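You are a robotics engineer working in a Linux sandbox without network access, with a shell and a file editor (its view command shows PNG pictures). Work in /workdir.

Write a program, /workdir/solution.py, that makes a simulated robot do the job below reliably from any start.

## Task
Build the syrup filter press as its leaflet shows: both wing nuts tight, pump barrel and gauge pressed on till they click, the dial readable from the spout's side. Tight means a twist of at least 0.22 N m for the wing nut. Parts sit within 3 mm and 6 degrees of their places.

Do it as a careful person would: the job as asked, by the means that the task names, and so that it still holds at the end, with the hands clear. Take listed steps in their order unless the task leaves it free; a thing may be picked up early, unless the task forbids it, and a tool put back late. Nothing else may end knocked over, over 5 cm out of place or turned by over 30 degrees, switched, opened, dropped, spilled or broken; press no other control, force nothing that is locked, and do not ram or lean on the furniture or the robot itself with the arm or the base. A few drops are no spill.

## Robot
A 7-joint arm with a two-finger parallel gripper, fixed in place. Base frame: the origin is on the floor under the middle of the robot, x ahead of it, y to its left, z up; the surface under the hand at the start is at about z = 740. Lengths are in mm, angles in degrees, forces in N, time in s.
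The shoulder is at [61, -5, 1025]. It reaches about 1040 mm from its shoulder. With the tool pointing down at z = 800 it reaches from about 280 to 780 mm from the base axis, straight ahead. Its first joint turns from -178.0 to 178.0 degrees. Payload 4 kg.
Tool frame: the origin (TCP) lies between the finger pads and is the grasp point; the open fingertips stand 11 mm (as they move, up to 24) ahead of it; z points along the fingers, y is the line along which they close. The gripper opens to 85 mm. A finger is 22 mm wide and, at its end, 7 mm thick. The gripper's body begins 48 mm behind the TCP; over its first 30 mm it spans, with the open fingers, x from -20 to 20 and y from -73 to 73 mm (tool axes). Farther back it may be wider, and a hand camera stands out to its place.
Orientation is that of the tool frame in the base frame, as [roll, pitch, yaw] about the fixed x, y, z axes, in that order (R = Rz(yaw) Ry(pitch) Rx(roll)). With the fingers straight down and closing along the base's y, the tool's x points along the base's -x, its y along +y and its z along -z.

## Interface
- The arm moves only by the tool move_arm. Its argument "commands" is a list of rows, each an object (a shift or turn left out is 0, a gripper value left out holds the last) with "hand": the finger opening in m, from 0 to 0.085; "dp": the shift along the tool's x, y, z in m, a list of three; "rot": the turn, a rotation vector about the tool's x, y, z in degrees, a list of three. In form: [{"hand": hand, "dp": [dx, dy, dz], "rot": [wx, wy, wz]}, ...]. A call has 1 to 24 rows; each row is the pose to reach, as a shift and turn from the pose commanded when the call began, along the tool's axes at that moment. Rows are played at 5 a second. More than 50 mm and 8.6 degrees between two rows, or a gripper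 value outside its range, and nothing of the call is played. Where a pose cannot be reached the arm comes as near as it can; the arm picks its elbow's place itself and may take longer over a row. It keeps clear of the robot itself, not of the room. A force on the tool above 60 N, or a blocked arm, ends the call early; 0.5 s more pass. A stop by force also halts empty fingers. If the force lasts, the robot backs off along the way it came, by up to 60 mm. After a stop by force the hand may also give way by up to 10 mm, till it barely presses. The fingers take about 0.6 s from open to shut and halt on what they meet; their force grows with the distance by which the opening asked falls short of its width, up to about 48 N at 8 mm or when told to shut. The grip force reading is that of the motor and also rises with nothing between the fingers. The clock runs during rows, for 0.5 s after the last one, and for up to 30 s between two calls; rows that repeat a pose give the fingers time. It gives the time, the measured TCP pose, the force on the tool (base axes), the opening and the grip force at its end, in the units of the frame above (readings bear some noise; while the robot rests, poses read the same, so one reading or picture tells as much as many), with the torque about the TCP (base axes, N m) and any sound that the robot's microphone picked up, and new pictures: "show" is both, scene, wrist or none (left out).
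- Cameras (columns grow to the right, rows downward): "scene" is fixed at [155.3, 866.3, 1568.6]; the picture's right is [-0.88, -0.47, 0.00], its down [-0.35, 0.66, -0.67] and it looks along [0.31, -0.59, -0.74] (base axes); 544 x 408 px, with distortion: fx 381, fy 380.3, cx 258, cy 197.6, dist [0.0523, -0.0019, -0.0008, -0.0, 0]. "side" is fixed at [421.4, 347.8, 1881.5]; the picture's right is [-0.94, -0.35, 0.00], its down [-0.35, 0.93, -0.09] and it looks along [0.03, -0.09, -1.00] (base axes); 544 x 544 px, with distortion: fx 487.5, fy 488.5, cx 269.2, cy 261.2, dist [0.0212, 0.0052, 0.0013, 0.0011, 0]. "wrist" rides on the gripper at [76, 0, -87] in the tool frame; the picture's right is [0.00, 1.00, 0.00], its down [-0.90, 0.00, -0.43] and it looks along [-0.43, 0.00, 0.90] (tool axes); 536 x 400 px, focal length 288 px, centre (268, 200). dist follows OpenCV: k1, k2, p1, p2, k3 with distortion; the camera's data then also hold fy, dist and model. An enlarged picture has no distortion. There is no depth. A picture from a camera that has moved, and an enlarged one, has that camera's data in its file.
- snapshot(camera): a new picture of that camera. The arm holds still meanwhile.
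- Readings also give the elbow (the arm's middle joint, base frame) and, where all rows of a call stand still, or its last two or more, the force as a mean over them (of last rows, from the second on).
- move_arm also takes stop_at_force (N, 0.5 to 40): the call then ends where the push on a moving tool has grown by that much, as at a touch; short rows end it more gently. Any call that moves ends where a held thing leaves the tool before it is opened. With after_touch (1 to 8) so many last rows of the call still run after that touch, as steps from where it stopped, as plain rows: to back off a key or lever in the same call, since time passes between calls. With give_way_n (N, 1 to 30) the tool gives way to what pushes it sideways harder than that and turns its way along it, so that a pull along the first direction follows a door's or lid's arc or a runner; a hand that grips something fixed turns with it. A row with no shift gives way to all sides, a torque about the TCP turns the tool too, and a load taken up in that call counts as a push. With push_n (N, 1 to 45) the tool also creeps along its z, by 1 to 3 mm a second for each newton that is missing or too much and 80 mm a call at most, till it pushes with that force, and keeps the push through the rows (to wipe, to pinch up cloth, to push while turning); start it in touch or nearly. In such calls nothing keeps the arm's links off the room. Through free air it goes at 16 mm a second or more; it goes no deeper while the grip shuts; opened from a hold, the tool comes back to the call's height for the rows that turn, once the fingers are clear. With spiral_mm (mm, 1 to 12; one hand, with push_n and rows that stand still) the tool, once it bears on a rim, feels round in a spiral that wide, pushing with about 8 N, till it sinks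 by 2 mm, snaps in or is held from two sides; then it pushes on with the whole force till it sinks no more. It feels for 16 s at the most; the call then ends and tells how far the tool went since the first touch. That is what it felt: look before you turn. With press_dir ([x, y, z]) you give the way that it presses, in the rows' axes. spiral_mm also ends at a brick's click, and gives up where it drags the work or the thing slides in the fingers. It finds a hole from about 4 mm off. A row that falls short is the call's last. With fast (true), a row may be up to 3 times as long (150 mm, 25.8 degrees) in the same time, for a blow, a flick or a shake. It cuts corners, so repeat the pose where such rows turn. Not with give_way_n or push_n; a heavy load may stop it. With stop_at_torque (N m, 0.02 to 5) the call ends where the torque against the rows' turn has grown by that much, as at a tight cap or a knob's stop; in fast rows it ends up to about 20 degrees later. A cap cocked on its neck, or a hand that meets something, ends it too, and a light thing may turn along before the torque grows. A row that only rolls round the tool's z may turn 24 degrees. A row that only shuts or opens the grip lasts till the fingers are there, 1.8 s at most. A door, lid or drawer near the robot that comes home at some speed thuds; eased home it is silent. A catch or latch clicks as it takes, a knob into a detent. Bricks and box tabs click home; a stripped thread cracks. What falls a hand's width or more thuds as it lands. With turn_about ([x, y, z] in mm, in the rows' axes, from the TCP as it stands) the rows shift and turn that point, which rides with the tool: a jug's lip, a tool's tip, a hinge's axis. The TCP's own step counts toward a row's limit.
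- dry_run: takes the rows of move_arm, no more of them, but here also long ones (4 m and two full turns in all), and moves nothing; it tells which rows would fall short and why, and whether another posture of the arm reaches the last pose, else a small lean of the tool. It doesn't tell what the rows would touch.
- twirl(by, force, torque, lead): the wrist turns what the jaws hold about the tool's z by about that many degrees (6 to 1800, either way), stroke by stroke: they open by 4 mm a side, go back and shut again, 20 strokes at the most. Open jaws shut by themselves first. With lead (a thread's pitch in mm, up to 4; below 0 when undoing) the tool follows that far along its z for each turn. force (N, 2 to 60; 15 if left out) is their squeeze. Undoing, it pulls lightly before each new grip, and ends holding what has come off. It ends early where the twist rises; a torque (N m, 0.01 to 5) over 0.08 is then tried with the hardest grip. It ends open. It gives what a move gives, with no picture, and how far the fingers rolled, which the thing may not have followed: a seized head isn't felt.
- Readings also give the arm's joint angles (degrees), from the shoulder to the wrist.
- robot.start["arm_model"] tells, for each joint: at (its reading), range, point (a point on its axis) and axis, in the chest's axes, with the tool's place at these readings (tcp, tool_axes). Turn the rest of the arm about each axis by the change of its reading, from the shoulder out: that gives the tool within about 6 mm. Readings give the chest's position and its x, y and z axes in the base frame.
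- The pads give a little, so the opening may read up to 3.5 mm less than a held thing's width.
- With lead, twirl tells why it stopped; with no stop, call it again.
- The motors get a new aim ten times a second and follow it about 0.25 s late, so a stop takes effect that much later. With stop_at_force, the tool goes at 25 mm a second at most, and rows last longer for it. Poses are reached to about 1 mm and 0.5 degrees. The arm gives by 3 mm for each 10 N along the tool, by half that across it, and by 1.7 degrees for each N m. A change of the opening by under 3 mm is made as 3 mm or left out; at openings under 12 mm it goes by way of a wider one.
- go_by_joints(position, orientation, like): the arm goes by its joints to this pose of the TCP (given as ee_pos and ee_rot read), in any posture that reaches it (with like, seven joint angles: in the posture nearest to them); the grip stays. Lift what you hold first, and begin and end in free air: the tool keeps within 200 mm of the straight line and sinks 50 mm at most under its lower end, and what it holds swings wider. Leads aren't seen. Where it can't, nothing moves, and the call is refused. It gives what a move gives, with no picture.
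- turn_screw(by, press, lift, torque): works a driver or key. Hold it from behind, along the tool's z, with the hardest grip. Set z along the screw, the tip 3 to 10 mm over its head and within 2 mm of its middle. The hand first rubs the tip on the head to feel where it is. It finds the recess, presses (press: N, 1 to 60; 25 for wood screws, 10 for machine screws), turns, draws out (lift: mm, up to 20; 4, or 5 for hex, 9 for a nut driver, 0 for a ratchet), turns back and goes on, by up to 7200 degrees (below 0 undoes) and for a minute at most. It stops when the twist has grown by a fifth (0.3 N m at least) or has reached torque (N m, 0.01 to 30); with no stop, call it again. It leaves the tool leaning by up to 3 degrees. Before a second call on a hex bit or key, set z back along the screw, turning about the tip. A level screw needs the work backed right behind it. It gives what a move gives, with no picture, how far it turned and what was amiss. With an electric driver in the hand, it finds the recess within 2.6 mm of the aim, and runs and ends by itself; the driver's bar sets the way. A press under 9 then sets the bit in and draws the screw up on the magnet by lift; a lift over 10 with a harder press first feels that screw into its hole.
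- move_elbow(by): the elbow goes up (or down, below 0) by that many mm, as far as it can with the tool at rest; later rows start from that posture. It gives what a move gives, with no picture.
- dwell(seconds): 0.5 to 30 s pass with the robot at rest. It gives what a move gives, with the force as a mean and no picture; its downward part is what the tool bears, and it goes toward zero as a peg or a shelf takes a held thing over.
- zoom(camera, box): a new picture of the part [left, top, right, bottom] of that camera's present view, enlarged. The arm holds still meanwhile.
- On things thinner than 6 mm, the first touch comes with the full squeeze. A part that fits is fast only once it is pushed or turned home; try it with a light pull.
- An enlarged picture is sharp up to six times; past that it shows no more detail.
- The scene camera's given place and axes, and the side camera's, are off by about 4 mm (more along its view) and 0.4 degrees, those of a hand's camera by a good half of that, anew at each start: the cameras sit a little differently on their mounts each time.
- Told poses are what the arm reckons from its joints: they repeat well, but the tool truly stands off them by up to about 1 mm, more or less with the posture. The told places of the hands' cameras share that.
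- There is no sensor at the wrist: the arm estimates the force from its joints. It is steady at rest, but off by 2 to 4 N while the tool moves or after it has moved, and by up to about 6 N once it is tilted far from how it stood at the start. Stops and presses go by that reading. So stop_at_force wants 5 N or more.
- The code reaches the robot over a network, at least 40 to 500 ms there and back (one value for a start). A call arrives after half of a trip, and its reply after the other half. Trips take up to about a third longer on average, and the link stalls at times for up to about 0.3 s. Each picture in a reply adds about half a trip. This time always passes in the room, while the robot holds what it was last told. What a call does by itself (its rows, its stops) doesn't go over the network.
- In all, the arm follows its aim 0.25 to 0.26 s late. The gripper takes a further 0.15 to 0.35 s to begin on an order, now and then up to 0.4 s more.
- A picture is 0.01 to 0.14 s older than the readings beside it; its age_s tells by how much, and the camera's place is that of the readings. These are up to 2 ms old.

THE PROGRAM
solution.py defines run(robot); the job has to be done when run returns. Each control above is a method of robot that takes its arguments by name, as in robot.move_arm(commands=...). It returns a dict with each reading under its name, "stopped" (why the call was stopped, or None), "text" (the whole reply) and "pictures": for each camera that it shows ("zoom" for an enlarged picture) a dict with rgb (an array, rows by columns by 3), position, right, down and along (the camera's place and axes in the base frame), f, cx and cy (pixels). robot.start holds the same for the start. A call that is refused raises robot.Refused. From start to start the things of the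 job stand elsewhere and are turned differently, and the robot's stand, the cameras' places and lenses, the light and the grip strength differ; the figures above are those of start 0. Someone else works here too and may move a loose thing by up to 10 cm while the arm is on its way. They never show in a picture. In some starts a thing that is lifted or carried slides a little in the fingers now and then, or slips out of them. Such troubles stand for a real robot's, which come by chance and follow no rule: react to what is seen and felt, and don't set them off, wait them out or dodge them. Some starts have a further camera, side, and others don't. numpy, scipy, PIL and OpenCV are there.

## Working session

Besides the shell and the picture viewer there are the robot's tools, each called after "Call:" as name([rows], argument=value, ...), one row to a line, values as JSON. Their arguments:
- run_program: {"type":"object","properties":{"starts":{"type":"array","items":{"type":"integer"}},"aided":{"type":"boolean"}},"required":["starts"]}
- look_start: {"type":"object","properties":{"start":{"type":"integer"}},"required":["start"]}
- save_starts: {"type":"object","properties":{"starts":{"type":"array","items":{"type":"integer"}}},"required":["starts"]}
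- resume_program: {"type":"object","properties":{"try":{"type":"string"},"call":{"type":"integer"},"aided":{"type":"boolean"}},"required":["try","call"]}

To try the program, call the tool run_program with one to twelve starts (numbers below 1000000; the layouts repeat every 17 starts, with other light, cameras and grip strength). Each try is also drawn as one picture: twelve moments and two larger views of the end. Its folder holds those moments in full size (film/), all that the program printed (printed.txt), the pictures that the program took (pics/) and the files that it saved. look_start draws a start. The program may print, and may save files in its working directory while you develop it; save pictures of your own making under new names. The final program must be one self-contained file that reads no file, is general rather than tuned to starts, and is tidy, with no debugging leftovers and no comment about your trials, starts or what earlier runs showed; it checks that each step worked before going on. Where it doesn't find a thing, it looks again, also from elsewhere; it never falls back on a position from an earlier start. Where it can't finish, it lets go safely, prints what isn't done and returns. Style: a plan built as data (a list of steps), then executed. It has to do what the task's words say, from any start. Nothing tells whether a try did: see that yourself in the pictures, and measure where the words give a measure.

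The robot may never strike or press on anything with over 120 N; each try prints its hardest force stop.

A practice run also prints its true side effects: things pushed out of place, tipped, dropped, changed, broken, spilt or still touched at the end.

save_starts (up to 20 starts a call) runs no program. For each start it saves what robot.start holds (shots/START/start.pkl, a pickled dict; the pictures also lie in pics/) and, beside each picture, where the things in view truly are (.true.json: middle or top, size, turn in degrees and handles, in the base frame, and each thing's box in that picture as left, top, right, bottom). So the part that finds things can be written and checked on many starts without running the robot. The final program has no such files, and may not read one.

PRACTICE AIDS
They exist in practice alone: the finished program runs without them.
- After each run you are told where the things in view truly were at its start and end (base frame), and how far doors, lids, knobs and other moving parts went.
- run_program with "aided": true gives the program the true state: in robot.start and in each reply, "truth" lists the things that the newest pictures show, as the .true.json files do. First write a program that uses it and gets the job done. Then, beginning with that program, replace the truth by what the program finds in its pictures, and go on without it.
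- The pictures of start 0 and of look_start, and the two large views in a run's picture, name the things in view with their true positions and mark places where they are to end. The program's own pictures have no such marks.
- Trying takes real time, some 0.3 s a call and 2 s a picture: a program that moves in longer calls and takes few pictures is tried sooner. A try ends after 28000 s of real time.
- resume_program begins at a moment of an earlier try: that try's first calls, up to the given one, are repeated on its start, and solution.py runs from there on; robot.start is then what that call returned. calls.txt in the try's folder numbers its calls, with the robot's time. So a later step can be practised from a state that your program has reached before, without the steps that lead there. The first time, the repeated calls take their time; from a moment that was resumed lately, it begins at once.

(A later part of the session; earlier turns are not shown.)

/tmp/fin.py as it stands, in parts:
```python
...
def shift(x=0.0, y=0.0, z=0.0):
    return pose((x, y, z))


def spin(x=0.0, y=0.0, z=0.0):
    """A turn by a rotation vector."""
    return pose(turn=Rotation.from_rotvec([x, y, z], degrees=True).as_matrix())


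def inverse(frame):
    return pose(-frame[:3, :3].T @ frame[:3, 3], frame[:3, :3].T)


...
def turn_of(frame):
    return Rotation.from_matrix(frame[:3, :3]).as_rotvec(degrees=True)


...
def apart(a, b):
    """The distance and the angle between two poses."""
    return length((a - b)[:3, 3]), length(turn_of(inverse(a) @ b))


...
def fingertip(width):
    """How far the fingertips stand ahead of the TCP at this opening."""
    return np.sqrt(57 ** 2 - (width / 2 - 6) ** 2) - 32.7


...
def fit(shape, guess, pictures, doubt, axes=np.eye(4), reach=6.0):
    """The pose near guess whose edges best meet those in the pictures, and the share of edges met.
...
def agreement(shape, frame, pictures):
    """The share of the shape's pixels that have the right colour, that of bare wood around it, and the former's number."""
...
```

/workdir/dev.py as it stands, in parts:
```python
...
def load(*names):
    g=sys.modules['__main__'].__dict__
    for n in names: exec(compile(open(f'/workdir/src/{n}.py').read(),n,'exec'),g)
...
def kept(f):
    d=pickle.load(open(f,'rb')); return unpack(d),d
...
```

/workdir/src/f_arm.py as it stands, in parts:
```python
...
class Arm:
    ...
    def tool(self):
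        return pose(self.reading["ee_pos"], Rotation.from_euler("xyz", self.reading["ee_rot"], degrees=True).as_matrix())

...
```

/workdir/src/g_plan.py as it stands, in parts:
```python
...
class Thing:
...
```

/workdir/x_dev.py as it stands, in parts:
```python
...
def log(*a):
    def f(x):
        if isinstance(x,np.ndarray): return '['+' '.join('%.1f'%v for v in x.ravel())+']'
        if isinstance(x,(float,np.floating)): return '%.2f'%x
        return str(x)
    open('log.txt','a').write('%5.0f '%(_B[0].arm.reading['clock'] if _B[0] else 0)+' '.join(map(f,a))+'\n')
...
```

View /workdir/v/m.png

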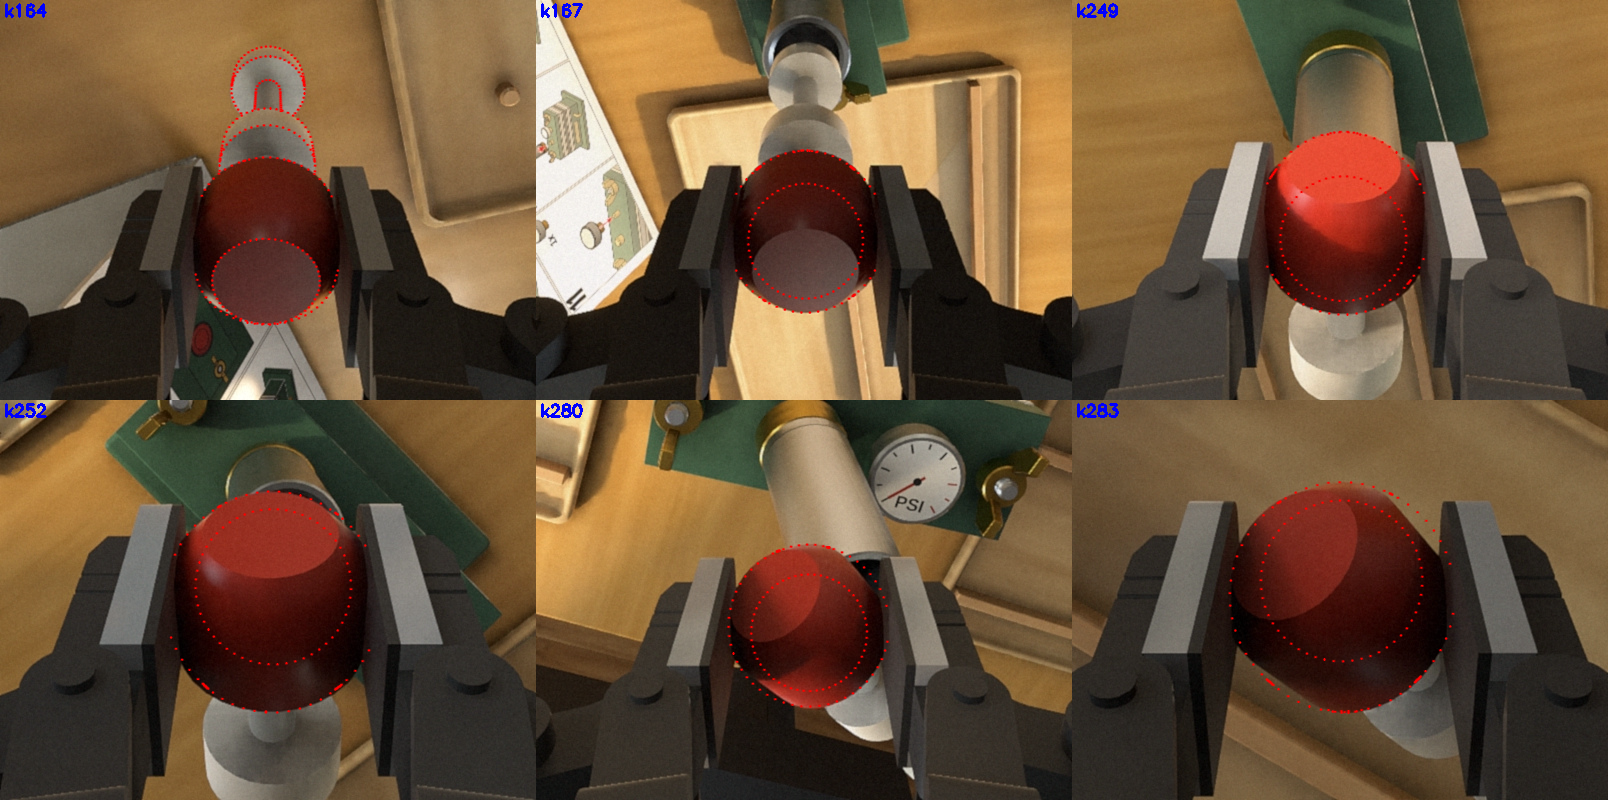

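```bash
cd /workdir; grep -n "plunger" -A14 src/b_shapes.py | head -60; for k in plunger barrel gauge nut pad frame waffle head; do echo "== $k"; grep -h " held $k" runs/02[0-3]_*/log.txt | awk '{gsub(/[\[\]]/,""); m=$4; t=sqrt($8^2+$9^2+$10^2); s=sqrt($5^2+$6^2+$7^2); n++; if(m<0.3) lo++; if(t>4||s>5) print "   ", $0} END{print n, "low", lo}' | cut -c1-90 | tail -32; done
```

```text
205:    "plunger": Shape([("pale", turned([(12, 0), (12, 10)])), (None, turned([(4, 10), (4, 78)])),
206-                      ("pale", turned([(12, 51), (12, 61)])),
207-                      ("red", turned([(10, 78), (13.5, 80), (15, 83), (15, 95), (13.5, 100.5), (10, 104)]))]),
208-}
209-
210-
211-def fingertip(width):
212-    """How far the fingertips stand ahead of the TCP at this opening."""
213-    return np.sqrt(57 ** 2 - (width / 2 - 6) ** 2) - 32.7
214-
215-
216-def finger_pair(width, profile, layer):
217-    """Two mirrored bodies from an (x, z) profile at the fingertip, between two distances from the gripping face."""
218-    return [(None, [(end * x, side * (width / 2 + y), fingertip(width) + z)
219-                    for x, z in profile for end in (-1, 1) for y in layer]) for side in (-1, 1)]
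== plunger
     2623 held plunger 0.41 -2.8 0.1 2.4 0.2 -9.7 -0.6 k322
     2632 held plunger 0.50 -0.2 -0.0 -0.3 -0.6 6.9 0.2 k323
     1651 held plunger 0.21 -34.3 -0.7 -13.0 0.4 -25.9 0.1 k167
     2633 held plunger 0.59 -20.0 0.4 -8.6 -0.0 -14.6 -0.0 k249
     2644 held plunger 0.55 -27.5 -0.2 -22.7 0.3 -22.4 0.2 k252
     2996 held plunger 0.48 -34.3 0.0 -11.4 0.4 -24.7 0.1 k280
     3015 held plunger 0.43 -22.1 1.4 -16.1 -0.6 -17.0 -0.4 k283
57 low 1
== barrel
     1521 held barrel 0.63 -0.9 0.9 0.3 -1.2 -24.3 -0.9 k139
     1389 held barrel 0.57 -0.6 0.5 6.7 0.1 -4.3 -0.3 k136
     1746 held barrel 0.52 1.5 1.9 -19.6 0.3 -20.3 -0.7 k158
     1784 held barrel 0.47 21.3 -0.7 -21.3 0.1 -26.7 -0.1 k159
     1998 held barrel 0.38 -0.5 0.0 3.9 -1.2 27.9 -0.8 k179
     2010 held barrel 0.61 -0.5 -0.6 0.5 1.0 12.1 0.0 k180
     1501 held barrel 0.41 -0.9 1.3 0.4 -0.8 25.5 0.5 k146
     1510 held barrel 0.53 0.2 -0.6 -0.5 0.8 -21.7 0.6 k147
     1566 held barrel 0.57 -0.8 0.4 0.3 -1.1 -11.5 -0.8 k142
     1641 held barrel 0.62 -1.2 1.3 0.9 -0.3 24.8 -0.0 k149
     1651 held barrel 0.61 0.2 -0.1 -0.1 -0.0 25.8 -0.2 k150
153 low 1
== gauge
     1611 held gauge 0.66 5.6 -0.6 -10.4 0.7 27.4 -0.7 k205
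     1380 held gauge 0.49 1.3 -0.5 -2.8 -0.6 -1.4 -5.0 k124
     1392 held gauge 0.56 3.2 0.7 -1.8 -0.2 7.2 -0.8 k127
     1552 held gauge 0.86 -0.3 -0.2 5.5 0.4 0.6 3.3 k139
55 low 
== nut
     1322 held nut 0.68 -0.8 0.0 1.3 -0.1 -5.7 -0.6 k202
     1351 held nut 0.68 -0.8 -0.2 1.8 -0.2 -4.0 0.4 k207
     1353 held nut 0.72 -3.0 0.0 3.9 -0.2 -5.5 0.2 k208
     1384 held nut 0.71 -0.6 -0.0 1.2 0.2 -6.8 -0.3 k214
     1570 held nut 0.67 -0.7 -0.6 2.1 -0.0 -28.2 0.4 k249
     1603 held nut 0.71 -0.9 0.0 1.3 0.2 -6.0 -0.5 k256
     1632 held nut 0.67 -0.8 -0.1 1.7 -0.1 -26.6 0.5 k261
     1634 held nut 0.73 -0.0 -0.2 -0.6 0.3 25.4 0.7 k262
     1896 held nut 0.74 -3.2 -0.0 5.2 1.3 -29.0 -0.0 k298
     1898 held nut 0.75 -1.9 -0.1 2.0 0.8 17.6 0.3 k299
     1943 held nut 0.67 -3.3 -0.4 4.2 2.5 1.2 -0.5 k304
      901 held nut 0.30 4.9 0.2 -9.6 -0.4 16.2 1.4 k93
      589 held nut 0.85 -0.4 1.2 1.3 0.7 -6.8 1.0 k85
      626 held nut 0.46 -1.8 -1.6 -9.2 -0.2 -22.3 1.0 k81
     1042 held nut 0.81 -2.9 -0.1 0.5 -0.4 17.8 0.3 k114
     1136 held nut 0.79 -1.2 -0.4 1.9 0.2 4.0 0.6 k126
     1225 held nut 0.78 -1.2 -0.3 1.3 0.7 4.3 0.4 k138
     1320 held nut 0.51 2.5 2.0 -2.2 1.3 2.5 5.0 k151
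     1366 held nut 0.58 1.2 0.2 2.5 1.0 -4.8 3.1 k157
     1104 held nut 0.85 -2.2 0.6 3.4 -0.6 -8.6 1.2 k107
     1041 held nut 0.79 -1.0 -0.8 1.5 0.8 -12.5 0.8 k105
      874 held nut 0.81 2.1 -0.2 0.1 0.6 -18.3 0.3 k93
     1101 held nut 0.80 0.4 0.2 1.3 -0.0 -8.1 -0.8 k101
     1196 held nut 0.76 -4.7 0.1 2.5 -2.4 0.2 1.5 k113
      793 held nut 0.86 -0.7 0.1 1.0 -1.1 -5.4 0.0 k100
      828 held nut 0.76 -3.8 0.8 2.1 1.9 3.6 -2.4 k105
      964 held nut 0.38 0.9 -1.1 3.0 -0.3 -6.6 -3.3 k93
      968 held nut 0.40 1.9 -0.5 -3.1 -0.3 5.5 -2.5 k94
      965 held nut 0.72 -1.6 -0.1 0.8 0.6 -12.7 -1.3 k110
      679 held nut 0.87 -1.8 -0.2 3.4 0.2 -4.1 -0.0 k80
     1221 held nut 0.57 -1.3 -1.3 3.1 -1.1 0.8 -4.7 k124
326 low 2
== pad
      517 held pad 0.89 0.1 -0.2 6.2 0.1 0.1 -0.0 k65
      254 held pad 0.80 1.2 -0.1 5.2 0.9 4.5 0.0 k26
      356 held pad 0.84 0.1 0.4 6.5 -0.1 0.7 -0.1 k42
237 low 
== frame
      456 held frame 0.72 -0.1 0.1 5.0 -1.0 -0.5 -0.2 k53
      543 held frame 0.75 0.2 0.2 7.3 -0.7 0.1 0.0 k69
111 low 
== waffle
      681 held waffle 0.87 0.1 -0.5 5.8 0.5 0.2 -0.2 k73
      330 held waffle 0.74 -0.0 -0.1 6.6 0.1 -0.2 0.1 k35
64 low 
== head
51 low 
```

```bash
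cd /workdir; cat > t_held.py <<'EOF'
from dev import *
import re
load('a_base','b_shapes','c_kin','d_pic','e_find','g_plan')
# t_held.py kind runs... : refit the kept in-hand pictures
kind=sys.argv[1]; verbose='v' in sys.argv
for run in sorted(sum((glob.glob('runs/%s*'%r) for r in sys.argv[2:] if r!='v'),[])):
  for line in open(run+'/log.txt'):
    m=re.match(r'\s*(\d+) held (\w+) ([\d.]+) \[(.*?)\] \[(.*?)\] k(\d+)',line)
    if not m or m[2]!=kind: continue
    p,d=kept('%s/k%03d.pkl'%(run,int(m[6]))); tool=d['tool']; res=inverse(tool)@d['frame']
    dp=np.array(m[4].split(),float); dr=np.array(m[5].split(),float)
    before=spin(*-dr)@res; before[:3,3]=res[:3,3]-dp
    th=Thing(kind,tool@before); w=d['width']
    pivot=shift(z=fingertip(w)-6)
    out=[]
    for turn in (0,-12,12,-25,25):
        f,e=fit(th.shape,tool@pivot@spin(y=turn)@inverse(pivot)@before,[p],[4,2,4,2,6,2],tool,10)
        c,_,n=agreement(th.shape,f,[p]); out.append((e,c,n,turn_of(inverse(tool)@f@inverse(before))[1],apart(f,d['frame'])))
    old=max(out,key=lambda o:o[0]); new=max(out,key=lambda o:o[0]*o[1]**2*o[2]**.5)
    if verbose or abs(old[3]-new[3])>2.5 or abs(old[3])>8:
        print(run[5:],'k'+m[6],m[3],'old %.0f new %.0f'%(old[3],new[3]),' | '.join('%.0f: %.2f %.2f %.0f'%(o[3],o[0],o[1],o[2]/100) for o in out),flush=True)
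EOF
export OMP_NUM_THREADS=1; (python3 t_held.py plunger 02 019 018 > /tmp/hp.txt 2>&1 &  python3 t_held.py barrel 022 023 > /tmp/hb.txt 2>&1; wait); cut -c1-190 /tmp/hp.txt /tmp/hb.txt
```

```text
Traceback (most recent call last):
  File "/workdir/t_held.py", line 7, in <module>
    for line in open(run+'/log.txt'):
                ~~~~^^^^^^^^^^^^^^^^
FileNotFoundError: [Errno 2] No such file or directory: 'runs/020_start0/log.txt'
022_start53 k139 0.63 old -11 new -11 -0: 0.77 0.90 435 | -11: 0.77 0.90 435 | 11: 0.77 0.90 435 | -24: 0.77 0.90 435 | 24: 0.77 0.90 435
022_start53 k140 0.65 old 1 new -25 1: 0.77 0.91 451 | -13: 0.77 0.92 451 | 12: 0.77 0.92 451 | -25: 0.77 0.92 451 | 25: 0.77 0.91 451
022_start60 k159 0.47 old -26 new -26 2: 0.45 0.78 311 | -8: 0.53 0.80 320 | 2: 0.52 0.81 299 | -26: 0.66 0.81 368 | 21: 0.49 0.84 322
022_start61 k146 0.41 old 26 new 26 -2: 0.64 0.78 361 | -12: 0.66 0.78 358 | 13: 0.67 0.78 358 | -23: 0.63 0.78 361 | 26: 0.67 0.78 358
022_start61 k147 0.53 old -27 new -27 -1: 0.60 0.94 450 | -11: 0.59 0.94 451 | 13: 0.59 0.94 451 | -27: 0.60 0.94 451 | 26: 0.59 0.94 451
023_start70 k142 0.57 old -11 new -11 0: 0.74 0.87 419 | -11: 0.74 0.87 421 | 12: 0.74 0.87 419 | -24: 0.74 0.87 419 | 25: 0.74 0.87 420
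023_start70 k149 0.62 old 25 new 12 0: 0.74 0.91 414 | -12: 0.74 0.90 414 | 12: 0.75 0.91 414 | -25: 0.74 0.91 414 | 25: 0.75 0.91 414
023_start70 k150 0.61 old 26 new 26 -1: 0.70 0.93 438 | -12: 0.69 0.93 438 | 13: 0.70 0.93 438 | -25: 0.69 0.93 438 | 26: 0.70 0.93 438
```

```bash
cd /workdir; sed -i "s#  for line in open(run+'/log.txt'):#  for line in (open(run+'/log.txt') if glob.glob(run+'/log.txt') else []):#" t_held.py; export OMP_NUM_THREADS=1; (python3 t_held.py plunger 02 v > /tmp/hp.txt 2>&1 &  (python3 t_held.py nut 023; python3 t_held.py gauge 022 023) > /tmp/hb.txt 2>&1; wait); cut -c1-170 /tmp/hp.txt | tail -34; cut -c1-170 /tmp/hb.txt
```

```text
022_start59 k160 0.58 old 0 new 0 0: 0.61 0.98 257 | 0: 0.60 0.98 257 | 8: 0.42 0.94 257 | -23: 0.43 0.99 189 | 20: 0.34 0.93 259
022_start60 k203 0.51 old -0 new -0 -0: 0.59 0.92 242 | -8: 0.35 0.90 220 | 12: 0.29 0.82 231 | -24: 0.47 0.92 178 | 21: 0.24 0.85 236
022_start60 k206 0.59 old 0 new 0 0: 0.63 0.97 255 | -8: 0.38 0.96 231 | 8: 0.40 0.93 258 | -24: 0.49 0.96 189 | 21: 0.33 0.91 253
022_start61 k170 0.56 old -0 new -0 -0: 0.58 0.98 250 | -8: 0.32 0.98 224 | 9: 0.29 0.89 239 | -25: 0.41 0.98 183 | 20: 0.23 0.89 241
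022_start61 k173 0.55 old 0 new 0 0: 0.57 0.97 252 | -8: 0.36 0.96 229 | 8: 0.42 0.93 252 | -22: 0.42 0.98 190 | 17: 0.39 0.93 259
023_start63 k168 0.57 old -0 new -0 -0: 0.63 0.95 237 | -8: 0.33 0.94 216 | 9: 0.28 0.86 224 | -23: 0.41 0.97 178 | 20: 0.23 0.86 226
023_start63 k171 0.60 old 0 new 0 0: 0.62 0.98 247 | -8: 0.35 0.96 226 | 12: 0.40 0.92 250 | -23: 0.42 0.98 184 | 18: 0.40 0.92 249
023_start64 k160 0.71 old 0 new 0 0: 0.73 0.99 253 | -8: 0.36 0.97 230 | 9: 0.32 0.89 241 | -24: 0.45 0.99 185 | 21: 0.26 0.90 244
023_start64 k163 0.60 old 0 new 0 0: 0.69 0.95 245 | -8: 0.42 0.93 223 | 10: 0.41 0.90 246 | -25: 0.47 0.95 176 | 21: 0.36 0.89 243
023_start65 k156 0.64 old 0 new 0 0: 0.70 0.95 243 | -8: 0.37 0.93 222 | 10: 0.32 0.85 230 | -23: 0.43 0.96 184 | 18: 0.28 0.85 231
023_start65 k159 0.64 old 0 new 0 0: 0.66 0.99 253 | -8: 0.37 0.98 228 | 8: 0.44 0.94 251 | -21: 0.45 0.99 198 | 18: 0.40 0.92 252
023_start67 k162 0.56 old -0 new -0 -0: 0.61 0.96 250 | -9: 0.31 0.96 222 | 13: 0.29 0.85 238 | -23: 0.41 0.97 187 | 20: 0.24 0.87 241
023_start67 k165 0.57 old 0 new 0 0: 0.60 0.98 256 | -8: 0.38 0.98 234 | 8: 0.42 0.94 258 | -23: 0.43 0.98 195 | 16: 0.42 0.92 258
023_start70 k173 0.61 old -0 new -0 -0: 0.64 0.98 254 | -8: 0.32 0.98 226 | 9: 0.29 0.88 242 | -24: 0.40 0.99 185 | 20: 0.25 0.89 245
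023_start70 k180 0.30 old -1 new -1 -1: 0.63 0.72 143 | -1: 0.64 0.72 143 | 12: 0.32 0.66 126 | -22: 0.28 0.67 138 | 27: 0.32 0.68 105
023_start70 k181 0.34 old 0 new 0 0: 0.59 0.80 163 | -7: 0.46 0.80 158 | 13: 0.32 0.75 146 | -22: 0.31 0.72 154 | 27: 0.32 0.80 123
023_start70 k186 0.41 old -0 new -0 -0: 0.70 0.78 204 | -0: 0.69 0.78 204 | -0: 0.69 0.78 204 | -19: 0.26 0.66 168 | 24: 0.31 0.54 105
023_start70 k187 0.34 old 0 new 0 0: 0.69 0.71 183 | -0: 0.69 0.71 183 | 7: 0.40 0.73 176 | -19: 0.24 0.56 140 | 23: 0.19 0.51 101
023_start70 k196 0.66 old -0 new -0 -0: 0.71 0.96 251 | -9: 0.35 0.94 228 | 9: 0.31 0.87 240 | -20: 0.43 0.96 194 | 20: 0.25 0.87 242
023_start70 k199 0.58 old 0 new 0 0: 0.63 0.96 249 | -9: 0.33 0.96 222 | 9: 0.41 0.92 253 | -23: 0.40 0.95 185 | 19: 0.33 0.92 256
023_start73 k183 0.32 old -0 new -0 -0: 0.64 0.71 179 | -8: 0.34 0.70 158 | 7: 0.35 0.64 169 | -25: 0.46 0.65 119 | 21: 0.25 0.64 171
023_start73 k186 0.58 old 0 new 0 0: 0.62 0.97 248 | -8: 0.35 0.97 221 | 8: 0.42 0.93 252 | -22: 0.38 0.97 186 | 20: 0.36 0.92 254
023_start74 k164 0.38 old -0 new -0 -0: 0.63 0.77 150 | -8: 0.37 0.74 129 | 12: 0.29 0.63 138 | -23: 0.46 0.68 84 | 21: 0.28 0.68 145
023_start74 k167 0.21 old -26 new 0 0: 0.61 0.66 165 | -8: 0.37 0.62 144 | 7: 0.44 0.63 165 | -26: 0.63 0.58 104 | 22: 0.33 0.62 164
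023_start74 k249 0.59 old -14 new -14 3: 0.42 0.89 243 | -14: 0.64 0.97 230 | 14: 0.44 0.79 257 | -23: 0.62 0.97 228 | 23: 0.47 0.83 266
023_start74 k252 0.55 old -22 new -22 -2: 0.61 0.93 323 | -11: 0.62 0.93 321 | 11: 0.42 0.82 338 | -22: 0.64 0.93 321 | 24: 0.48 0.79 341
023_start74 k280 0.48 old -25 new -25 0: 0.30 0.87 245 | -14: 0.44 0.90 210 | 6: 0.36 0.87 266 | -25: 0.52 0.96 189 | 25: 0.30 0.86 260
023_start74 k283 0.43 old -17 new -17 -0: 0.53 0.89 348 | -12: 0.51 0.88 347 | 5: 0.39 0.87 345 | -17: 0.54 0.88 347 | 24: 0.22 0.66 346
023_start74 k307 0.55 old -0 new -0 -0: 0.65 0.91 256 | -9: 0.35 0.87 270 | 15: 0.45 0.90 193 | -26: 0.38 0.88 270 | 23: 0.49 0.97 171
023_start74 k308 0.53 old -0 new -0 -0: 0.65 0.91 251 | -9: 0.36 0.79 244 | 7: 0.44 0.89 225 | -23: 0.39 0.86 252 | 23: 0.53 0.94 166
023_start74 k313 0.61 old 0 new 0 0: 0.66 0.97 253 | -8: 0.38 0.94 230 | 9: 0.30 0.88 244 | -23: 0.47 0.97 186 | 22: 0.25 0.89 248
023_start74 k316 0.56 old -0 new -0 -0: 0.63 0.92 252 | -8: 0.39 0.93 225 | 9: 0.39 0.91 252 | -23: 0.44 0.96 182 | 21: 0.35 0.90 250
023_start75 k190 0.58 old -0 new -0 -0: 0.62 0.97 256 | -8: 0.34 0.98 229 | 9: 0.30 0.88 244 | -27: 0.49 0.99 177 | 22: 0.24 0.89 248
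023_start75 k193 0.58 old 0 new 0 0: 0.60 0.98 259 | -8: 0.37 0.98 233 | 8: 0.43 0.94 260 | -24: 0.43 0.99 192 | 21: 0.31 0.92 259
023_start73 k110 0.72 old -13 new -13 -2: 0.70 0.97 172 | -13: 0.82 0.94 184 | 11: 0.35 0.92 148 | -19: 0.67 0.91 183 | 26: 0.47 0.76 94
```

```bash
cd /workdir; sed -n 140,208p src/b_shapes.py; cat /tmp/t12.py t_cp.py t_gk.py t_gs.py; cat src/f_arm.py
```

```text
    return Shape([(solid.colour, carry(frame, solid.corners)) for shape, frame in members for solid in shape.solids],
                 [(colour, carry(frame, outline), side) for shape, frame in members for colour, outline, side in shape.marks],
                 spacing=2.5)


# Each part's frame has its origin under its middle and z up, as it sits in the finished press.
# The stand's x points to the spout's end, and the spout is on its -y side.
ROD_X, ROD_TOP, BLOCK_TOP = 66.0, 138.0, 50.0
GAUGE_X, PUMP_X = 23.0, -21.0
PLATE_WIDTH = 58.0
NEEDLE = 225.0  # where the gauge's needle points when the dial reads from -y
THICKNESS = {"pad": 5.0, "frame": 12.0, "waffle": 12.0, "head": 15.0}


def plate(kind, colour, solids=(), window=None):
    top = THICKNESS[kind]
    marks = []
    for z, side in ((top, 1), (0, -1)):
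        marks += [(None, ring(5, z, (x, 0)), side) for x in (-ROD_X, ROD_X)]
        if window:
            marks.append((None, block(*window, [z])[[0, 1, 3, 2]], side))
    return Shape([(colour, block((-77.5, 77.5), (-29, 29), (0, top))), *solids], marks, 2.5)


def wing(side):
    profile = [(7, 1), (11.5, 2), (19, 12.1), (19, 23), (11.2, 23), (6.5, 11)]
    return [(side * x, y, z) for x, z in profile for y in (-2.25, 2.25)]


def tent_half(foot):
    """One half of the leaflet, which stands like a tent."""
    return [(x, y + layer, z) for x in (-210, 210) for y, z in ((foot, 0), (56, 265)) for layer in (-0.5, 0.5)]


def tray(depth, posts):
    """A tray with two rails across it, and posts given as (radius, top, x)."""
    walls = [block((-170, 170), (side * 124, side * 130), (0, depth)) for side in (-1, 1)]
    walls += [block((side * 164, side * 170), (-130, 130), (0, depth)) for side in (-1, 1)]
    rails = [block((-163, 163), (y - 4, y + 4), (6, 18)) for y in (-97, 13)]
    posts = [turned([(radius, 6), (radius, top)], (x, 88)) for radius, top, x in posts]
    return Shape([("wood", corners) for corners in [block((-169, 169), (-129, 129), (0, 6)), *walls, *rails, *posts]],
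                 spacing=5.0)


SHAPES = {
    "pad tray": tray(18, [(3.5, 18, 19), (3.5, 18, 109)]),
    "plate tray": tray(20, [(3.5, 18, -114), (18, 31, 75)]),
    "leaflet": Shape([("paper", tent_half(-96)), (None, tent_half(96))], spacing=5.0),
    "stand": Shape([("green", rounded(block((-85.8, 85.8), (-50.8, 50.8), (4, 10)), 4)),
                    ("green", block((-77.3, 77.3), (-28.6, 28.6), (14, BLOCK_TOP))),
                    *[(None, turned([(4, BLOCK_TOP), (4, ROD_TOP - 1.5), (3, ROD_TOP)], (x, 0))) for x in (-ROD_X, ROD_X)],
                    ("brass", carry(shift(45, 0, 35) @ spin(x=90), turned([(4, 29), (4, 49)])))], spacing=2.5),
    "pad": plate("pad", "white"),
    "frame": plate("frame", "grey", window=((-49, 49), (-20, 20))),
    "waffle": plate("waffle", "black"),
    "head": plate("head", "green", [("brass", turned([(3.85, 15), (3.85, 25.5), (2.8, 27.3)], (GAUGE_X, 0))),
                                    ("brass", turned([(6.85, 15), (6.85, 24.6), (5.55, 26.4)], (PUMP_X, 0)))]),
    "nut": Shape([("brass", turned([(9, 0), (9, 11)])), ("brass", wing(1)), ("brass", wing(-1))],
                 [(None, ring(4.4, 11), 1), (None, ring(4.4, 0), -1)], 1.0),
    "gauge": Shape([("brass", turned([(8, 0), (8, 13)])), ("grey", turned([(16, 13), (16, 13.2)])),
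                    ("steel", turned([(16, 13.2), (18, 15.4), (18, 27.6), (17, 28.7)]))],
                   [("dial", ring(15.9, 28.7), 1), (None, ring(1.5, 28.7, count=48), 1), (None, ring(4.4, 0), -1)]),
    "barrel": Shape([("brass", turned([(17, 0), (17, 13)])), ("steel", turned([(16.6, 13), (16.6, 78.6)]))],
                    [("grey", ring(16.6, 78.6), 1), (None, ring(14.2, 80), 1), ("black", ring(12.5, 78.6), 1),
                     (None, ring(7, 0), -1)]),
    "plunger": Shape([("pale", turned([(12, 0), (12, 10)])), (None, turned([(4, 10), (4, 78)])),
                      ("pale", turned([(12, 51), (12, 61)])),
                      ("red", turned([(10, 78), (13.5, 80), (15, 83), (15, 95), (13.5, 100.5), (10, 104)]))]),
}
import sys,os; os.chdir('/workdir'); sys.path.insert(0,'/workdir')
exec(open('t_cp.py').read())
import re
def case(run,cp,kind,kgrip,kheld,w):
    b=from_cp('%s/%s.pkl'%(run,cp)); d=pickle.load(open('%s/k%03d.pkl'%(run,kheld),'rb'))
    t=min([u for u in b.scene.things if u.kind==kind and u.state!=BUILT],key=lambda u:length(u.middle-d['frame'][:3,3]))
    t.frame=kframe(run,kgrip); b.pinch=[p for p in pinches(t) if p.width==w][0]; b.origin=t.frame
    t.frame=d['frame']; t.state=HELD; b.held=t; b.in_hand=inverse(d['tool'])@d['frame']; b.arm.joints=b.arm.chain.solve(d['tool'])[0][0]
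    T=time.time(); g=b.resting_place(); m=Thing(kind,g); print(kind,'from',b.origin[:3,3],heading(b.origin[:3,2]),'to',g[:3,3],m.tilt,heading(g[:3,2]),'handy',b.is_handy(m),'%.1fs'%(time.time()-T))
#case('runs/022_start57','cp_9','nut',119,120,23)
#case('runs/022_start57','cp_9','nut',113,114,11)
L=[l for l in open('runs/022_start58/log.txt') if 'held barrel' in l]; n=int(L[6].split()[-1][1:]); print(L[6])
#case('runs/022_start58','cp_11','barrel',n-1,n,33)
run='runs/022_start57'; b=from_cp(run+'/cp_9.pkl'); t=[u for u in b.scene.things if u.kind=='nut' and u.state!=BUILT][0]
for n in (117,119,123,154,160):
    t.frame=kframe(run,n); rel=b.scene.relief(t); print(n,t.frame[:3,3],t.frame[2,:3],'sunk',-rel.gap(t.frame,t.shape.corners)[0],'bearing',heading(t.middle),'axis',heading(t.frame[:3,2]))
    g=b.plan_grip(t,()); print('  plan',g[0].width,g[0].firm,t.frame[2,3])
    for p in pinches(t)[:3]:
        tools,c=grips(p); cr=rel.crowding(tools,p); st=strain(b.arm.chain,tools)[1]; print('   ',np.isfinite(cr).sum(),np.isfinite(cr+st).sum(),len(tools),end='')
    print('  any',bool(choose_grip(b.arm,rel,t,t.frame[None])), b.is_handy(t))
exec(open('t_top.py').read().split("if __name__=='__main__':\n    ims")[0])
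def from_cp(f):
    st=pickle.load(open(f,'rb')); b=Builder.__new__(Builder); b.scene=Scene(); b.held=b.pinch=b.in_hand=None
    for t,(k,F,s) in zip(b.scene.things,st['things']): t.frame,t.state=F,s
    b.parts={PLAN[i]:b.scene.things[j] for i,j in st['parts'].items()}
    b.arm=FakeArm(); b.arm.chain=Chain.__new__(Chain); b.arm.chain.__dict__=st['chain']; b.arm.joints=np.array(st['reading']['joint angles'])
    return b
def kframe(run,n): return pickle.load(open('%s/k%03d.pkl'%(run,n),'rb'))['frame']
# full search on many kept pairs: t_gk.py run:n ...
from dev import *
load('a_base','b_shapes','c_kin','d_pic','e_find','g_plan')
for a in sys.argv[1:]:
    r,n=a.split(':'); run=sorted(glob.glob('runs/*'+r))[-1]
    K=[kept('%s/k%03d.pkl'%(run,int(i))) for i in (n,int(n)+1)]; d=K[-1][1]; P=[k[0] for k in K]; k=d['kind']; mid=carry(d['frame'],SHAPES[k].middle)
    S=Search(k,SHAPES[k],P,Relief([Thing(n_,F) for n_,F,m in d['screens']])); R=sorted([S.sharpened(F) for F in S.guesses(lambda p:length((p-mid)[:2])<40+SHAPES[k].radius)],key=lambda r:-r[1]*r[2]**.5)
    print(a.split('start')[1],k,*['%.2f a%.0f z%.0f t%.0f;'%(m,A,F[2,3],angle(F[:3,2],UP)) for F,m,A in R[:4]],flush=True)
import glob,re,sys,numpy as np,collections
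kind=sys.argv[1]; S=collections.defaultdict(list)
for f in sorted(sum([glob.glob('runs/%s_*/log.txt'%r) for r in sys.argv[2:]],[])):
    cur=None;g=None
    def close(o):
        global cur
        if cur: S[cur[0]].append(cur[1]+':'+(o if o!='ok' or cur[2]<8 else 'rot%d'%cur[2]))
        cur=None
    for l in open(f):
        m=re.search(r' grip (\w+) ([\d.]+) (\w+) slant ([\d.]+) \[(.*)\]',l)
        if m: g=m
        if ' gripped ' in l and g and g.group(1)==kind:
            h=np.array(g.group(5).split(),float); lying=np.hypot(h[0],h[1])>4
            cur=[(g.group(2),g.group(3),'lying' if lying else 'up','z%d'%(round(h[2]/8)*8)),f.split('start')[1].split('/')[0],0]
        m=re.search(r'held \w+ [\d.]+ \[(.*)\] \[(.*)\]',l)
        if m and cur: cur[2]=max(cur[2],abs(float(m.group(2).split()[1])))
        if 'DROP' in l or 'test drop' in l: cur=None
        if 'TROUBLE' in l: close('miss' if 'missed' in l else 'LOST' if 'left t' in l or 'slipped' in l else 'other')
        if ' down ' in l or ' slide ' in l: close('ok')
for k,v in sorted(S.items()): print(k,len(v),[x for x in v if not x.endswith('ok')])


# ---------------------------------------------------------------- the arm

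class Arm:
    """The robot's controls, in terms of poses."""

    def __init__(self, robot):
        self.robot, self.reading, self.chain = robot, dict(robot.start), Chain(robot.start)
        self.opening, self.aim, self.hue, self.clicks = self.width, self.tool, None, 0
        first = robot.start["pictures"]["wrist"]
        axes = Rotation.from_matrix(np.transpose([first["right"], first["down"], first["along"]])).as_matrix()
        self.view = Picture(first, pose(first["position"], axes))
        self.mount = inverse(self.tool) @ self.view.camera

    @property
    def tool(self):
        return pose(self.reading["ee_pos"], Rotation.from_euler("xyz", self.reading["ee_rot"], degrees=True).as_matrix())

    @property
    def width(self):
        return float(np.clip(self.reading["width"], 0, 85))

    @property
    def joints(self):
        return np.array(self.reading["joint angles"])

    def call(self, control, **arguments):
        reply = getattr(self.robot, control)(**arguments)
        self.reading.update(reply)
        self.clicks += any(word in str(reply.get("heard")) for word in ("snap", "click"))
        if control != "zoom":
            self.aim = self.tool
        return reply

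    def rows(self, steps, **options):
        """Plays poses given in the present tool frame; returns why the arm stopped early, if it did."""
        commands = [{"hand": self.opening / 1000, "dp": list(step[:3, 3] / 1000), "rot": list(turn_of(step))}
                    for step in steps]
        return self.call("move_arm", commands=commands, **options)["stopped"]

    def move(self, *poses, stride=40.0, rest=2, **options):
        """Goes through the poses in straight lines; returns why the arm stopped early, if it did.

        Half of what the last move missed by is made up for.
        """
        path = [between(self.aim, self.tool, 0.5)]
        for goal in poses:
            last = path[-1]
            count = int(max(length((goal - last)[:3, 3]) / stride, length(turn_of(inverse(last) @ goal)) / 8)) + 1
            path += [between(last, goal, (row + 1) / count) for row in range(count)]
        path += [path[-1]] * rest
        for first in range(0, len(path) - 1, 24):
            stopped = self.rows(inverse(path[first]) @ np.array(path[first + 1:first + 25]), **options)
            if stopped:
                return stopped
        self.aim = path[-1]
        return None

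    def grip(self, opening):
        self.opening = float(np.clip(opening, 0, 85))
        self.rows([np.eye(4)])

    def push(self, force, **options):
        """Presses along the tool with that force for a second."""
        self.call("move_arm", commands=[{"hand": self.opening / 1000}] * 5, push_n=force, **options)

    def swing(self, joints):
        """Goes to these joint angles along a straight line in joint space."""
        start = self.joints
        pieces = int(abs(joints[0] - start[0]) / 60) + 1
        for aim in np.linspace(start, joints, pieces + 1)[1:]:
            path = self.chain.forward(np.linspace(self.joints, aim, 9))[0]
            orientation = Rotation.from_matrix(path[-1, :3, :3]).as_euler("xyz", degrees=True)
            try:
                stopped = self.call("go_by_joints", position=list(path[-1, :3, 3]), orientation=list(orientation),
                                    like=list(aim))["stopped"]
            except self.robot.Refused:
                stopped = self.move(*path[1:])
            if stopped:
                raise Trouble(f"the arm was stopped on its way: {stopped}")

    def snap(self, points, load=()):
        """An enlarged picture that takes in these points."""
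        self.view.camera = self.tool @ self.mount
        size = self.view.size
        pixels = np.clip(self.view.project(points)[0], 0, size)
        low, high = pixels.min(0) - 14, pixels.max(0) + 14
        half = np.clip(((high - low) / size).max(), 1 / 6, 1) * size / 2
        middle = np.clip((low + high) / 2, half, size - half)
        return self.zoom(np.r_[middle - half, middle + half], load)

    def zoom(self, box, load=()):
        data = self.call("zoom", camera="wrist", box=[float(side) for side in box])["pictures"]["zoom"]
        width = round(self.width)
        picture = Picture(data, self.tool @ self.mount,
                          [(fingers(width), self.tool, 1.0), (hand(width, True), self.tool, 2.0), *load])
        if self.hue is not None:
            picture.balance(self.hue)
        return picture

    def calibrate(self):
        """Finds how the camera sits on its mount from where it sees the open fingers."""
        pads = finger_pads(85.2)
        pictures = [self.snap(carry(self.tool, solid.corners)) for solid in pads.solids[2:]]
        for picture in pictures:
            picture.screens = []
        seen, quality = fit(pads, self.tool, pictures, [4, 4, 4, 1.5, 1.5, 1.5], self.tool, reach=10)
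        if quality > 0.7:
            self.mount = inverse(seen) @ pictures[0].camera
        return quality > 0.7
```

```bash
cd /workdir; cat t_top.py | head -60; echo ------; cat t_plan.py; cat sub.py; for s in 0 1 2 3 4 5 6 7 8 9 10 11 12 13 14 15 16; do python3 - <<EOF
import json,glob
d={}
for f in glob.glob('shots/$s/pics/*.true.json')+glob.glob('shots/$s/*.true.json'):
    j=json.load(open(f)); j=j if isinstance(j,list) else j.get('things',j)
    for t in j:
        if t['name'] in('pump barrel','pump plunger','pressure gauge','filter press stand') : d[t['name'].split()[-1]]=([round(x) for x in t['centre']],round(t['tilt']))
print($s,dict(sorted(d.items())))
EOF
done
```

```text
exec(open('t_plan.py').read().split("if __name__")[0])
def top(b,t,half=90,s=3,tool=None,pinch=None):
    R=b.scene.relief().fine; c=cells(t.middle)
    h=R[c[0]-half:c[0]+half,c[1]-half:c[1]+half]
    im=cv2.applyColorMap(np.uint8(np.clip((h-738)*5,0,255)),cv2.COLORMAP_TURBO)[...,::-1]
    im=cv2.resize(im,None,fx=s,fy=s,interpolation=cv2.INTER_NEAREST).copy()
    d=unit(np.array([60,0])-t.middle[:2]); p=np.array([half*s]*2); q=(p+d[::-1]*half*s*.9).astype(int)
    cv2.line(im,tuple(((p+q)//2).tolist()),tuple(q.tolist()),(255,255,255),1)
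    if tool is not None:
        P=carry(tool,fingers(pinch.width,pinch.stroke).skin(2)); P=P[P[:,2]<P[:,2].min()+8]
        for u in (P[:,:2]-t.middle[:2]+half)*s: cv2.circle(im,(int(u[1]),int(u[0])),1,(255,255,255),-1)
    return im
if __name__=='__main__':
    ims=[]
    for a in sys.argv[1:]:
        i,k=a.split(':'); b=world(int(i)); t=max(b.scene.all((k,)),key=lambda t:(t.tilt>30,length(t.middle[:2])))
        for step in PLAN[:8]:
            c=[u for u in b.scene.all((step.part,),(LOOSE,))]
            if c: c[0].frame,c[0].state=b.seats(step)[0],BUILT
        g=b.plan_grip(t,())
        im=top(b,t,tool=g and t.frame@g[1],pinch=g and g[0]); cv2.putText(im,a+' '+desc(b,t,g),(4,16),0,.6,(255,255,255),2); ims.append(im)
    sheet(ims,cols=min(4,len(ims)),size=(360,360))
------
from dev import *
load('a_base','b_shapes','c_kin','d_pic','e_find','f_arm','g_plan','h_hand','i_build')
import json
def log(*a): pass
def keep(*a): pass
class FakeArm: pass
def world(i):
    seen={}
    for f in glob.glob(f'shots/{i}/pics/*.true.json'):
        for t in json.load(open(f))['things']: seen[(t['name'],tuple(t['centre']))]=t
    out=[]
    for t in seen.values():
        k={'press plate tray':'plate tray','filter pad tray':'pad tray'}.get(t['name'],NAMES[t['name']])
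        out.append(Thing(k,pose(t['centre'])@spin(z=t['yaw'])@spin(x=90 if t['tilt']>60 else 0)@pose(-SHAPES[k].middle),LOOSE))
        if k=='frame' and t['tilt']>2: out[-1].frame[2,3]=max(out[-1].frame[2,3],760)
    pads=[t for t in out if t.kind=='pad']
    if not any(t.kind=='pad tray' for t in out):
        c=np.mean([t.middle for t in pads],0); R=pads[0].frame[:3,:3]
        best=None
        for turn in (90,-90):
            T=pose([c[0],c[1],740],R)@spin(z=turn)@shift(y=42)
            d=min(length((t.middle-carry(T,(0,88,0)))[:2]) for t in out if t.kind=='nut')
            if best is None or d<best[0]: best=d,T
        out.append(Thing('pad tray',best[1],LOOSE))
    st=pickle.load(open(f'shots/{i}/start.pkl','rb'))
    b=Builder.__new__(Builder); b.scene=Scene(); b.held=b.pinch=b.in_hand=None; b.parts={}
    for t in b.scene.things:
        c=[u for u in out if u.kind==t.kind]
        if c: t.frame,t.state=c[0].frame,LOOSE; out.remove(c[0])
    b.arm=FakeArm(); b.arm.chain=Chain(st); b.arm.joints=np.array(st['joint angles'])
    return b
def desc(b,t,g):
    if g is None: return 'NONE'
    p,h=g; T=t.frame@h
    return 'w%d%s/%d'%(p.width,'' if p.firm else '*',angle(T[:3,2],-UP))
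if __name__=='__main__':
  rnd=np.random.default_rng(0); N=int(sys.argv[1]); 
  for i in ([int(x) for x in sys.argv[2:]] or range(17)):
    b=world(i); s=''; t0=time.time()
    for step in PLAN[:8]:
        c=[t for t in b.scene.all((step.part,),(LOOSE,))]
        if c: c[0].frame,c[0].state=b.seats(step)[0],BUILT
    for t in b.scene.all(('nut','barrel','gauge','plunger'),(LOOSE,)):
        if t.tilt<30: continue
        F=t.frame; s+=' | %s r%d'%(t.kind,length(t.middle[:2]-[60,0]))
        for n in range(N):
            t.frame=shift(*rnd.normal(size=3)*[1,1,.3]*(n>0))@F
            s+=' '+desc(b,t,b.plan_grip(t,()))
        t.frame=F
    print(i,s,'%.0fs'%(time.time()-t0),flush=True)
import glob
def sub(a,b,n=1):
    fs=[f for f in sorted(glob.glob('/workdir/src/*.py')) if a in open(f).read()]
    assert len(fs)==1 or (n==0 and fs),(fs,a)
    for f in fs:
        s=open(f).read(); assert n==0 or s.count(a)==1,('many',a); open(f,'w').write(s.replace(a,b))
def cut(a,z,b):
    """replace from a up to (not including) z"""
    fs=[f for f in sorted(glob.glob('/workdir/src/*.py')) if a in open(f).read()]; assert len(fs)==1,(fs,a)
    s=open(fs[0]).read(); assert s.count(a)==1,('many',a); i=s.index(a); j=s.index(z,i+1) if z else len(s); open(fs[0],'w').write(s[:i]+b+s[j:])
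0 {'barrel': ([517, -88, 762], 90), 'gauge': ([504, 63, 760], 0), 'plunger': ([616, -47, 792], 0), 'stand': ([541, 213, 809], 0)}
1 {'barrel': ([582, -92, 756], 90), 'gauge': ([494, -21, 760], 0), 'plunger': ([566, -181, 792], 0), 'stand': ([434, 187, 809], 0)}
2 {'barrel': ([501, -154, 762], 90), 'gauge': ([508, -35, 760], 0), 'plunger': ([635, -138, 792], 0), 'stand': ([493, 177, 809], 0)}
3 {'barrel': ([714, 337, 756], 90), 'gauge': ([559, 374, 760], 0), 'plunger': ([672, 279, 799], 0), 'stand': ([365, 502, 809], 0)}
4 {'barrel': ([710, 343, 756], 90), 'gauge': ([516, 397, 760], 0), 'plunger': ([641, 408, 792], 0), 'stand': ([383, 489, 809], 0)}
5 {'barrel': ([591, 275, 762], 90), 'gauge': ([631, 122, 760], 0), 'plunger': ([682, 303, 792], 0), 'stand': ([369, 394, 809], 0)}
6 {'barrel': ([580, -263, 786], 0), 'gauge': ([560, -78, 760], 0), 'plunger': ([647, -143, 792], 0), 'stand': ([481, 81, 809], 0)}
7 {'barrel': ([568, 405, 756], 90), 'gauge': ([434, 366, 760], 0), 'plunger': ([545, 291, 798], 0), 'stand': ([279, 462, 809], 0)}
8 {'barrel': ([610, 363, 756], 90), 'gauge': ([450, 395, 760], 0), 'plunger': ([461, 301, 798], 0), 'stand': ([261, 471, 809], 0)}
9 {'barrel': ([655, 340, 756], 90), 'gauge': ([697, 155, 760], 0), 'plunger': ([619, 219, 798], 0), 'stand': ([395, 430, 809], 0)}
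10 {'barrel': ([644, -121, 756], 90), 'gauge': ([554, 8, 760], 0), 'plunger': ([575, -144, 798], 0), 'stand': ([509, 186, 809], 0)}
11 {'barrel': ([456, 4, 762], 90), 'gauge': ([462, 70, 760], 0), 'plunger': ([596, -40, 792], 0), 'stand': ([406, 236, 809], 0)}
12 {'barrel': ([638, -110, 756], 90), 'gauge': ([520, 44, 760], 0), 'plunger': ([629, -56, 792], 0), 'stand': ([516, 220, 809], 0)}
13 {'barrel': ([555, -130, 762], 90), 'gauge': ([551, 13, 760], 0), 'plunger': ([696, -75, 792], 0), 'stand': ([532, 168, 809], 0)}
14 {'barrel': ([618, -113, 762], 90), 'gauge': ([594, -15, 760], 0), 'plunger': ([688, -60, 792], 0), 'stand': ([510, 178, 809], 0)}
15 {'barrel': ([561, 278, 762], 90), 'gauge': ([514, 359, 760], 0), 'plunger': ([635, 258, 798], 0), 'stand': ([384, 422, 809], 0)}
16 {'barrel': ([647, -212, 756], 90), 'gauge': ([533, -69, 760], 0), 'plunger': ([531, -253, 798], 0), 'stand': ([457, 74, 809], 0)}
```

```bash
cd /workdir; ls runs | sed 's/_.*//' | sort | uniq -c | tail -8; for k in barrel plunger gauge nut pad frame waffle head; do echo "== $k"; python3 t_gs.py $k 019 021 022 023; done | cut -c1-200; grep -h "HEARD" runs/02[123]_*/log.txt | awk '{print $3}' | sort | uniq -c
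```

```text
      5 016
      5 017
      5 018
      1 019
      1 020
      6 021
     12 022
     10 023
== barrel
('33', 'False', 'lying', 'z48') 1 []
('33', 'False', 'lying', 'z64') 1 []
('33', 'True', 'lying', 'z48') 6 ['60:LOST']
('33', 'True', 'lying', 'z56') 3 ['60:LOST']
('33', 'True', 'lying', 'z64') 37 ['58:LOST']
('33', 'True', 'lying', 'z72') 5 ['66:LOST']
('33', 'True', 'up', 'z72') 20 []
('78.60', 'False', 'lying', 'z40') 5 ['53:rot24', '60:rot27', '61:rot25', '70:LOST', '70:rot25']
== plunger
('24', 'True', 'lying', 'z64') 2 ['47:rot9']
('30', 'False', 'lying', 'z88') 1 []
('30', 'True', 'lying', 'z88') 1 []
('30', 'True', 'lying', 'z96') 1 []
('30', 'True', 'up', 'z96') 24 ['70:LOST', '70:LOST', '74:rot25', '74:rot22', '74:other']
== gauge
('36', 'True', 'up', 'z0') 2 []
('36', 'True', 'up', 'z32') 16 []
('36', 'True', 'up', 'z40') 5 []
== nut
('11', 'False', 'lying', 'z-8') 1 ['46:rot24']
('11', 'False', 'lying', 'z16') 1 []
('11', 'False', 'lying', 'z24') 8 ['53:rot16', '57:rot22']
('11', 'False', 'lying', 'z32') 1 ['47:miss']
('11', 'False', 'lying', 'z8') 8 ['47:rot26', '51:LOST', '57:rot17', '60:rot12', '61:rot18', '63:rot8', '73:rot12']
('23', 'False', 'lying', 'z8') 53 ['50:rot28', '50:rot26', '57:LOST', '57:LOST', '58:rot8']
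('38', 'True', 'lying', 'z0') 1 []
('38', 'True', 'lying', 'z16') 29 ['48:LOST', '50:miss', '58:LOST', '59:LOST', '61:miss', '61:LOST', '75:miss']
('38', 'True', 'lying', 'z24') 16 ['47:LOST', '48:LOST', '50:LOST', '50:miss', '57:LOST', '75:miss']
('38', 'True', 'lying', 'z32') 1 []
('38', 'True', 'lying', 'z8') 2 []
('38', 'True', 'up', 'z32') 47 []
== pad
('58.00', 'True', 'lying', 'z16') 9 ['45:LOST', '79:LOST']
('58.00', 'True', 'lying', 'z24') 6 ['51:LOST']
('58.00', 'True', 'up', 'z16') 83 ['57:LOST', '73:LOST', '74:LOST']
('58.00', 'True', 'up', 'z24') 10 []
== frame
('58.00', 'True', 'lying', 'z16') 5 []
('58.00', 'True', 'lying', 'z24') 5 ['48:LOST']
('58.00', 'True', 'up', 'z16') 8 []
('58.00', 'True', 'up', 'z24') 36 ['47:LOST']
== waffle
('58.00', 'True', 'lying', 'z16') 1 []
('58.00', 'True', 'lying', 'z24') 3 []
('58.00', 'True', 'up', 'z16') 23 []
== head
('58.00', 'True', 'up', 'z16') 23 ['73:LOST']
('58.00', 'True', 'up', 'z24') 2 []
      1 pop
     41 snap
     41 thud
      1 thud,
```

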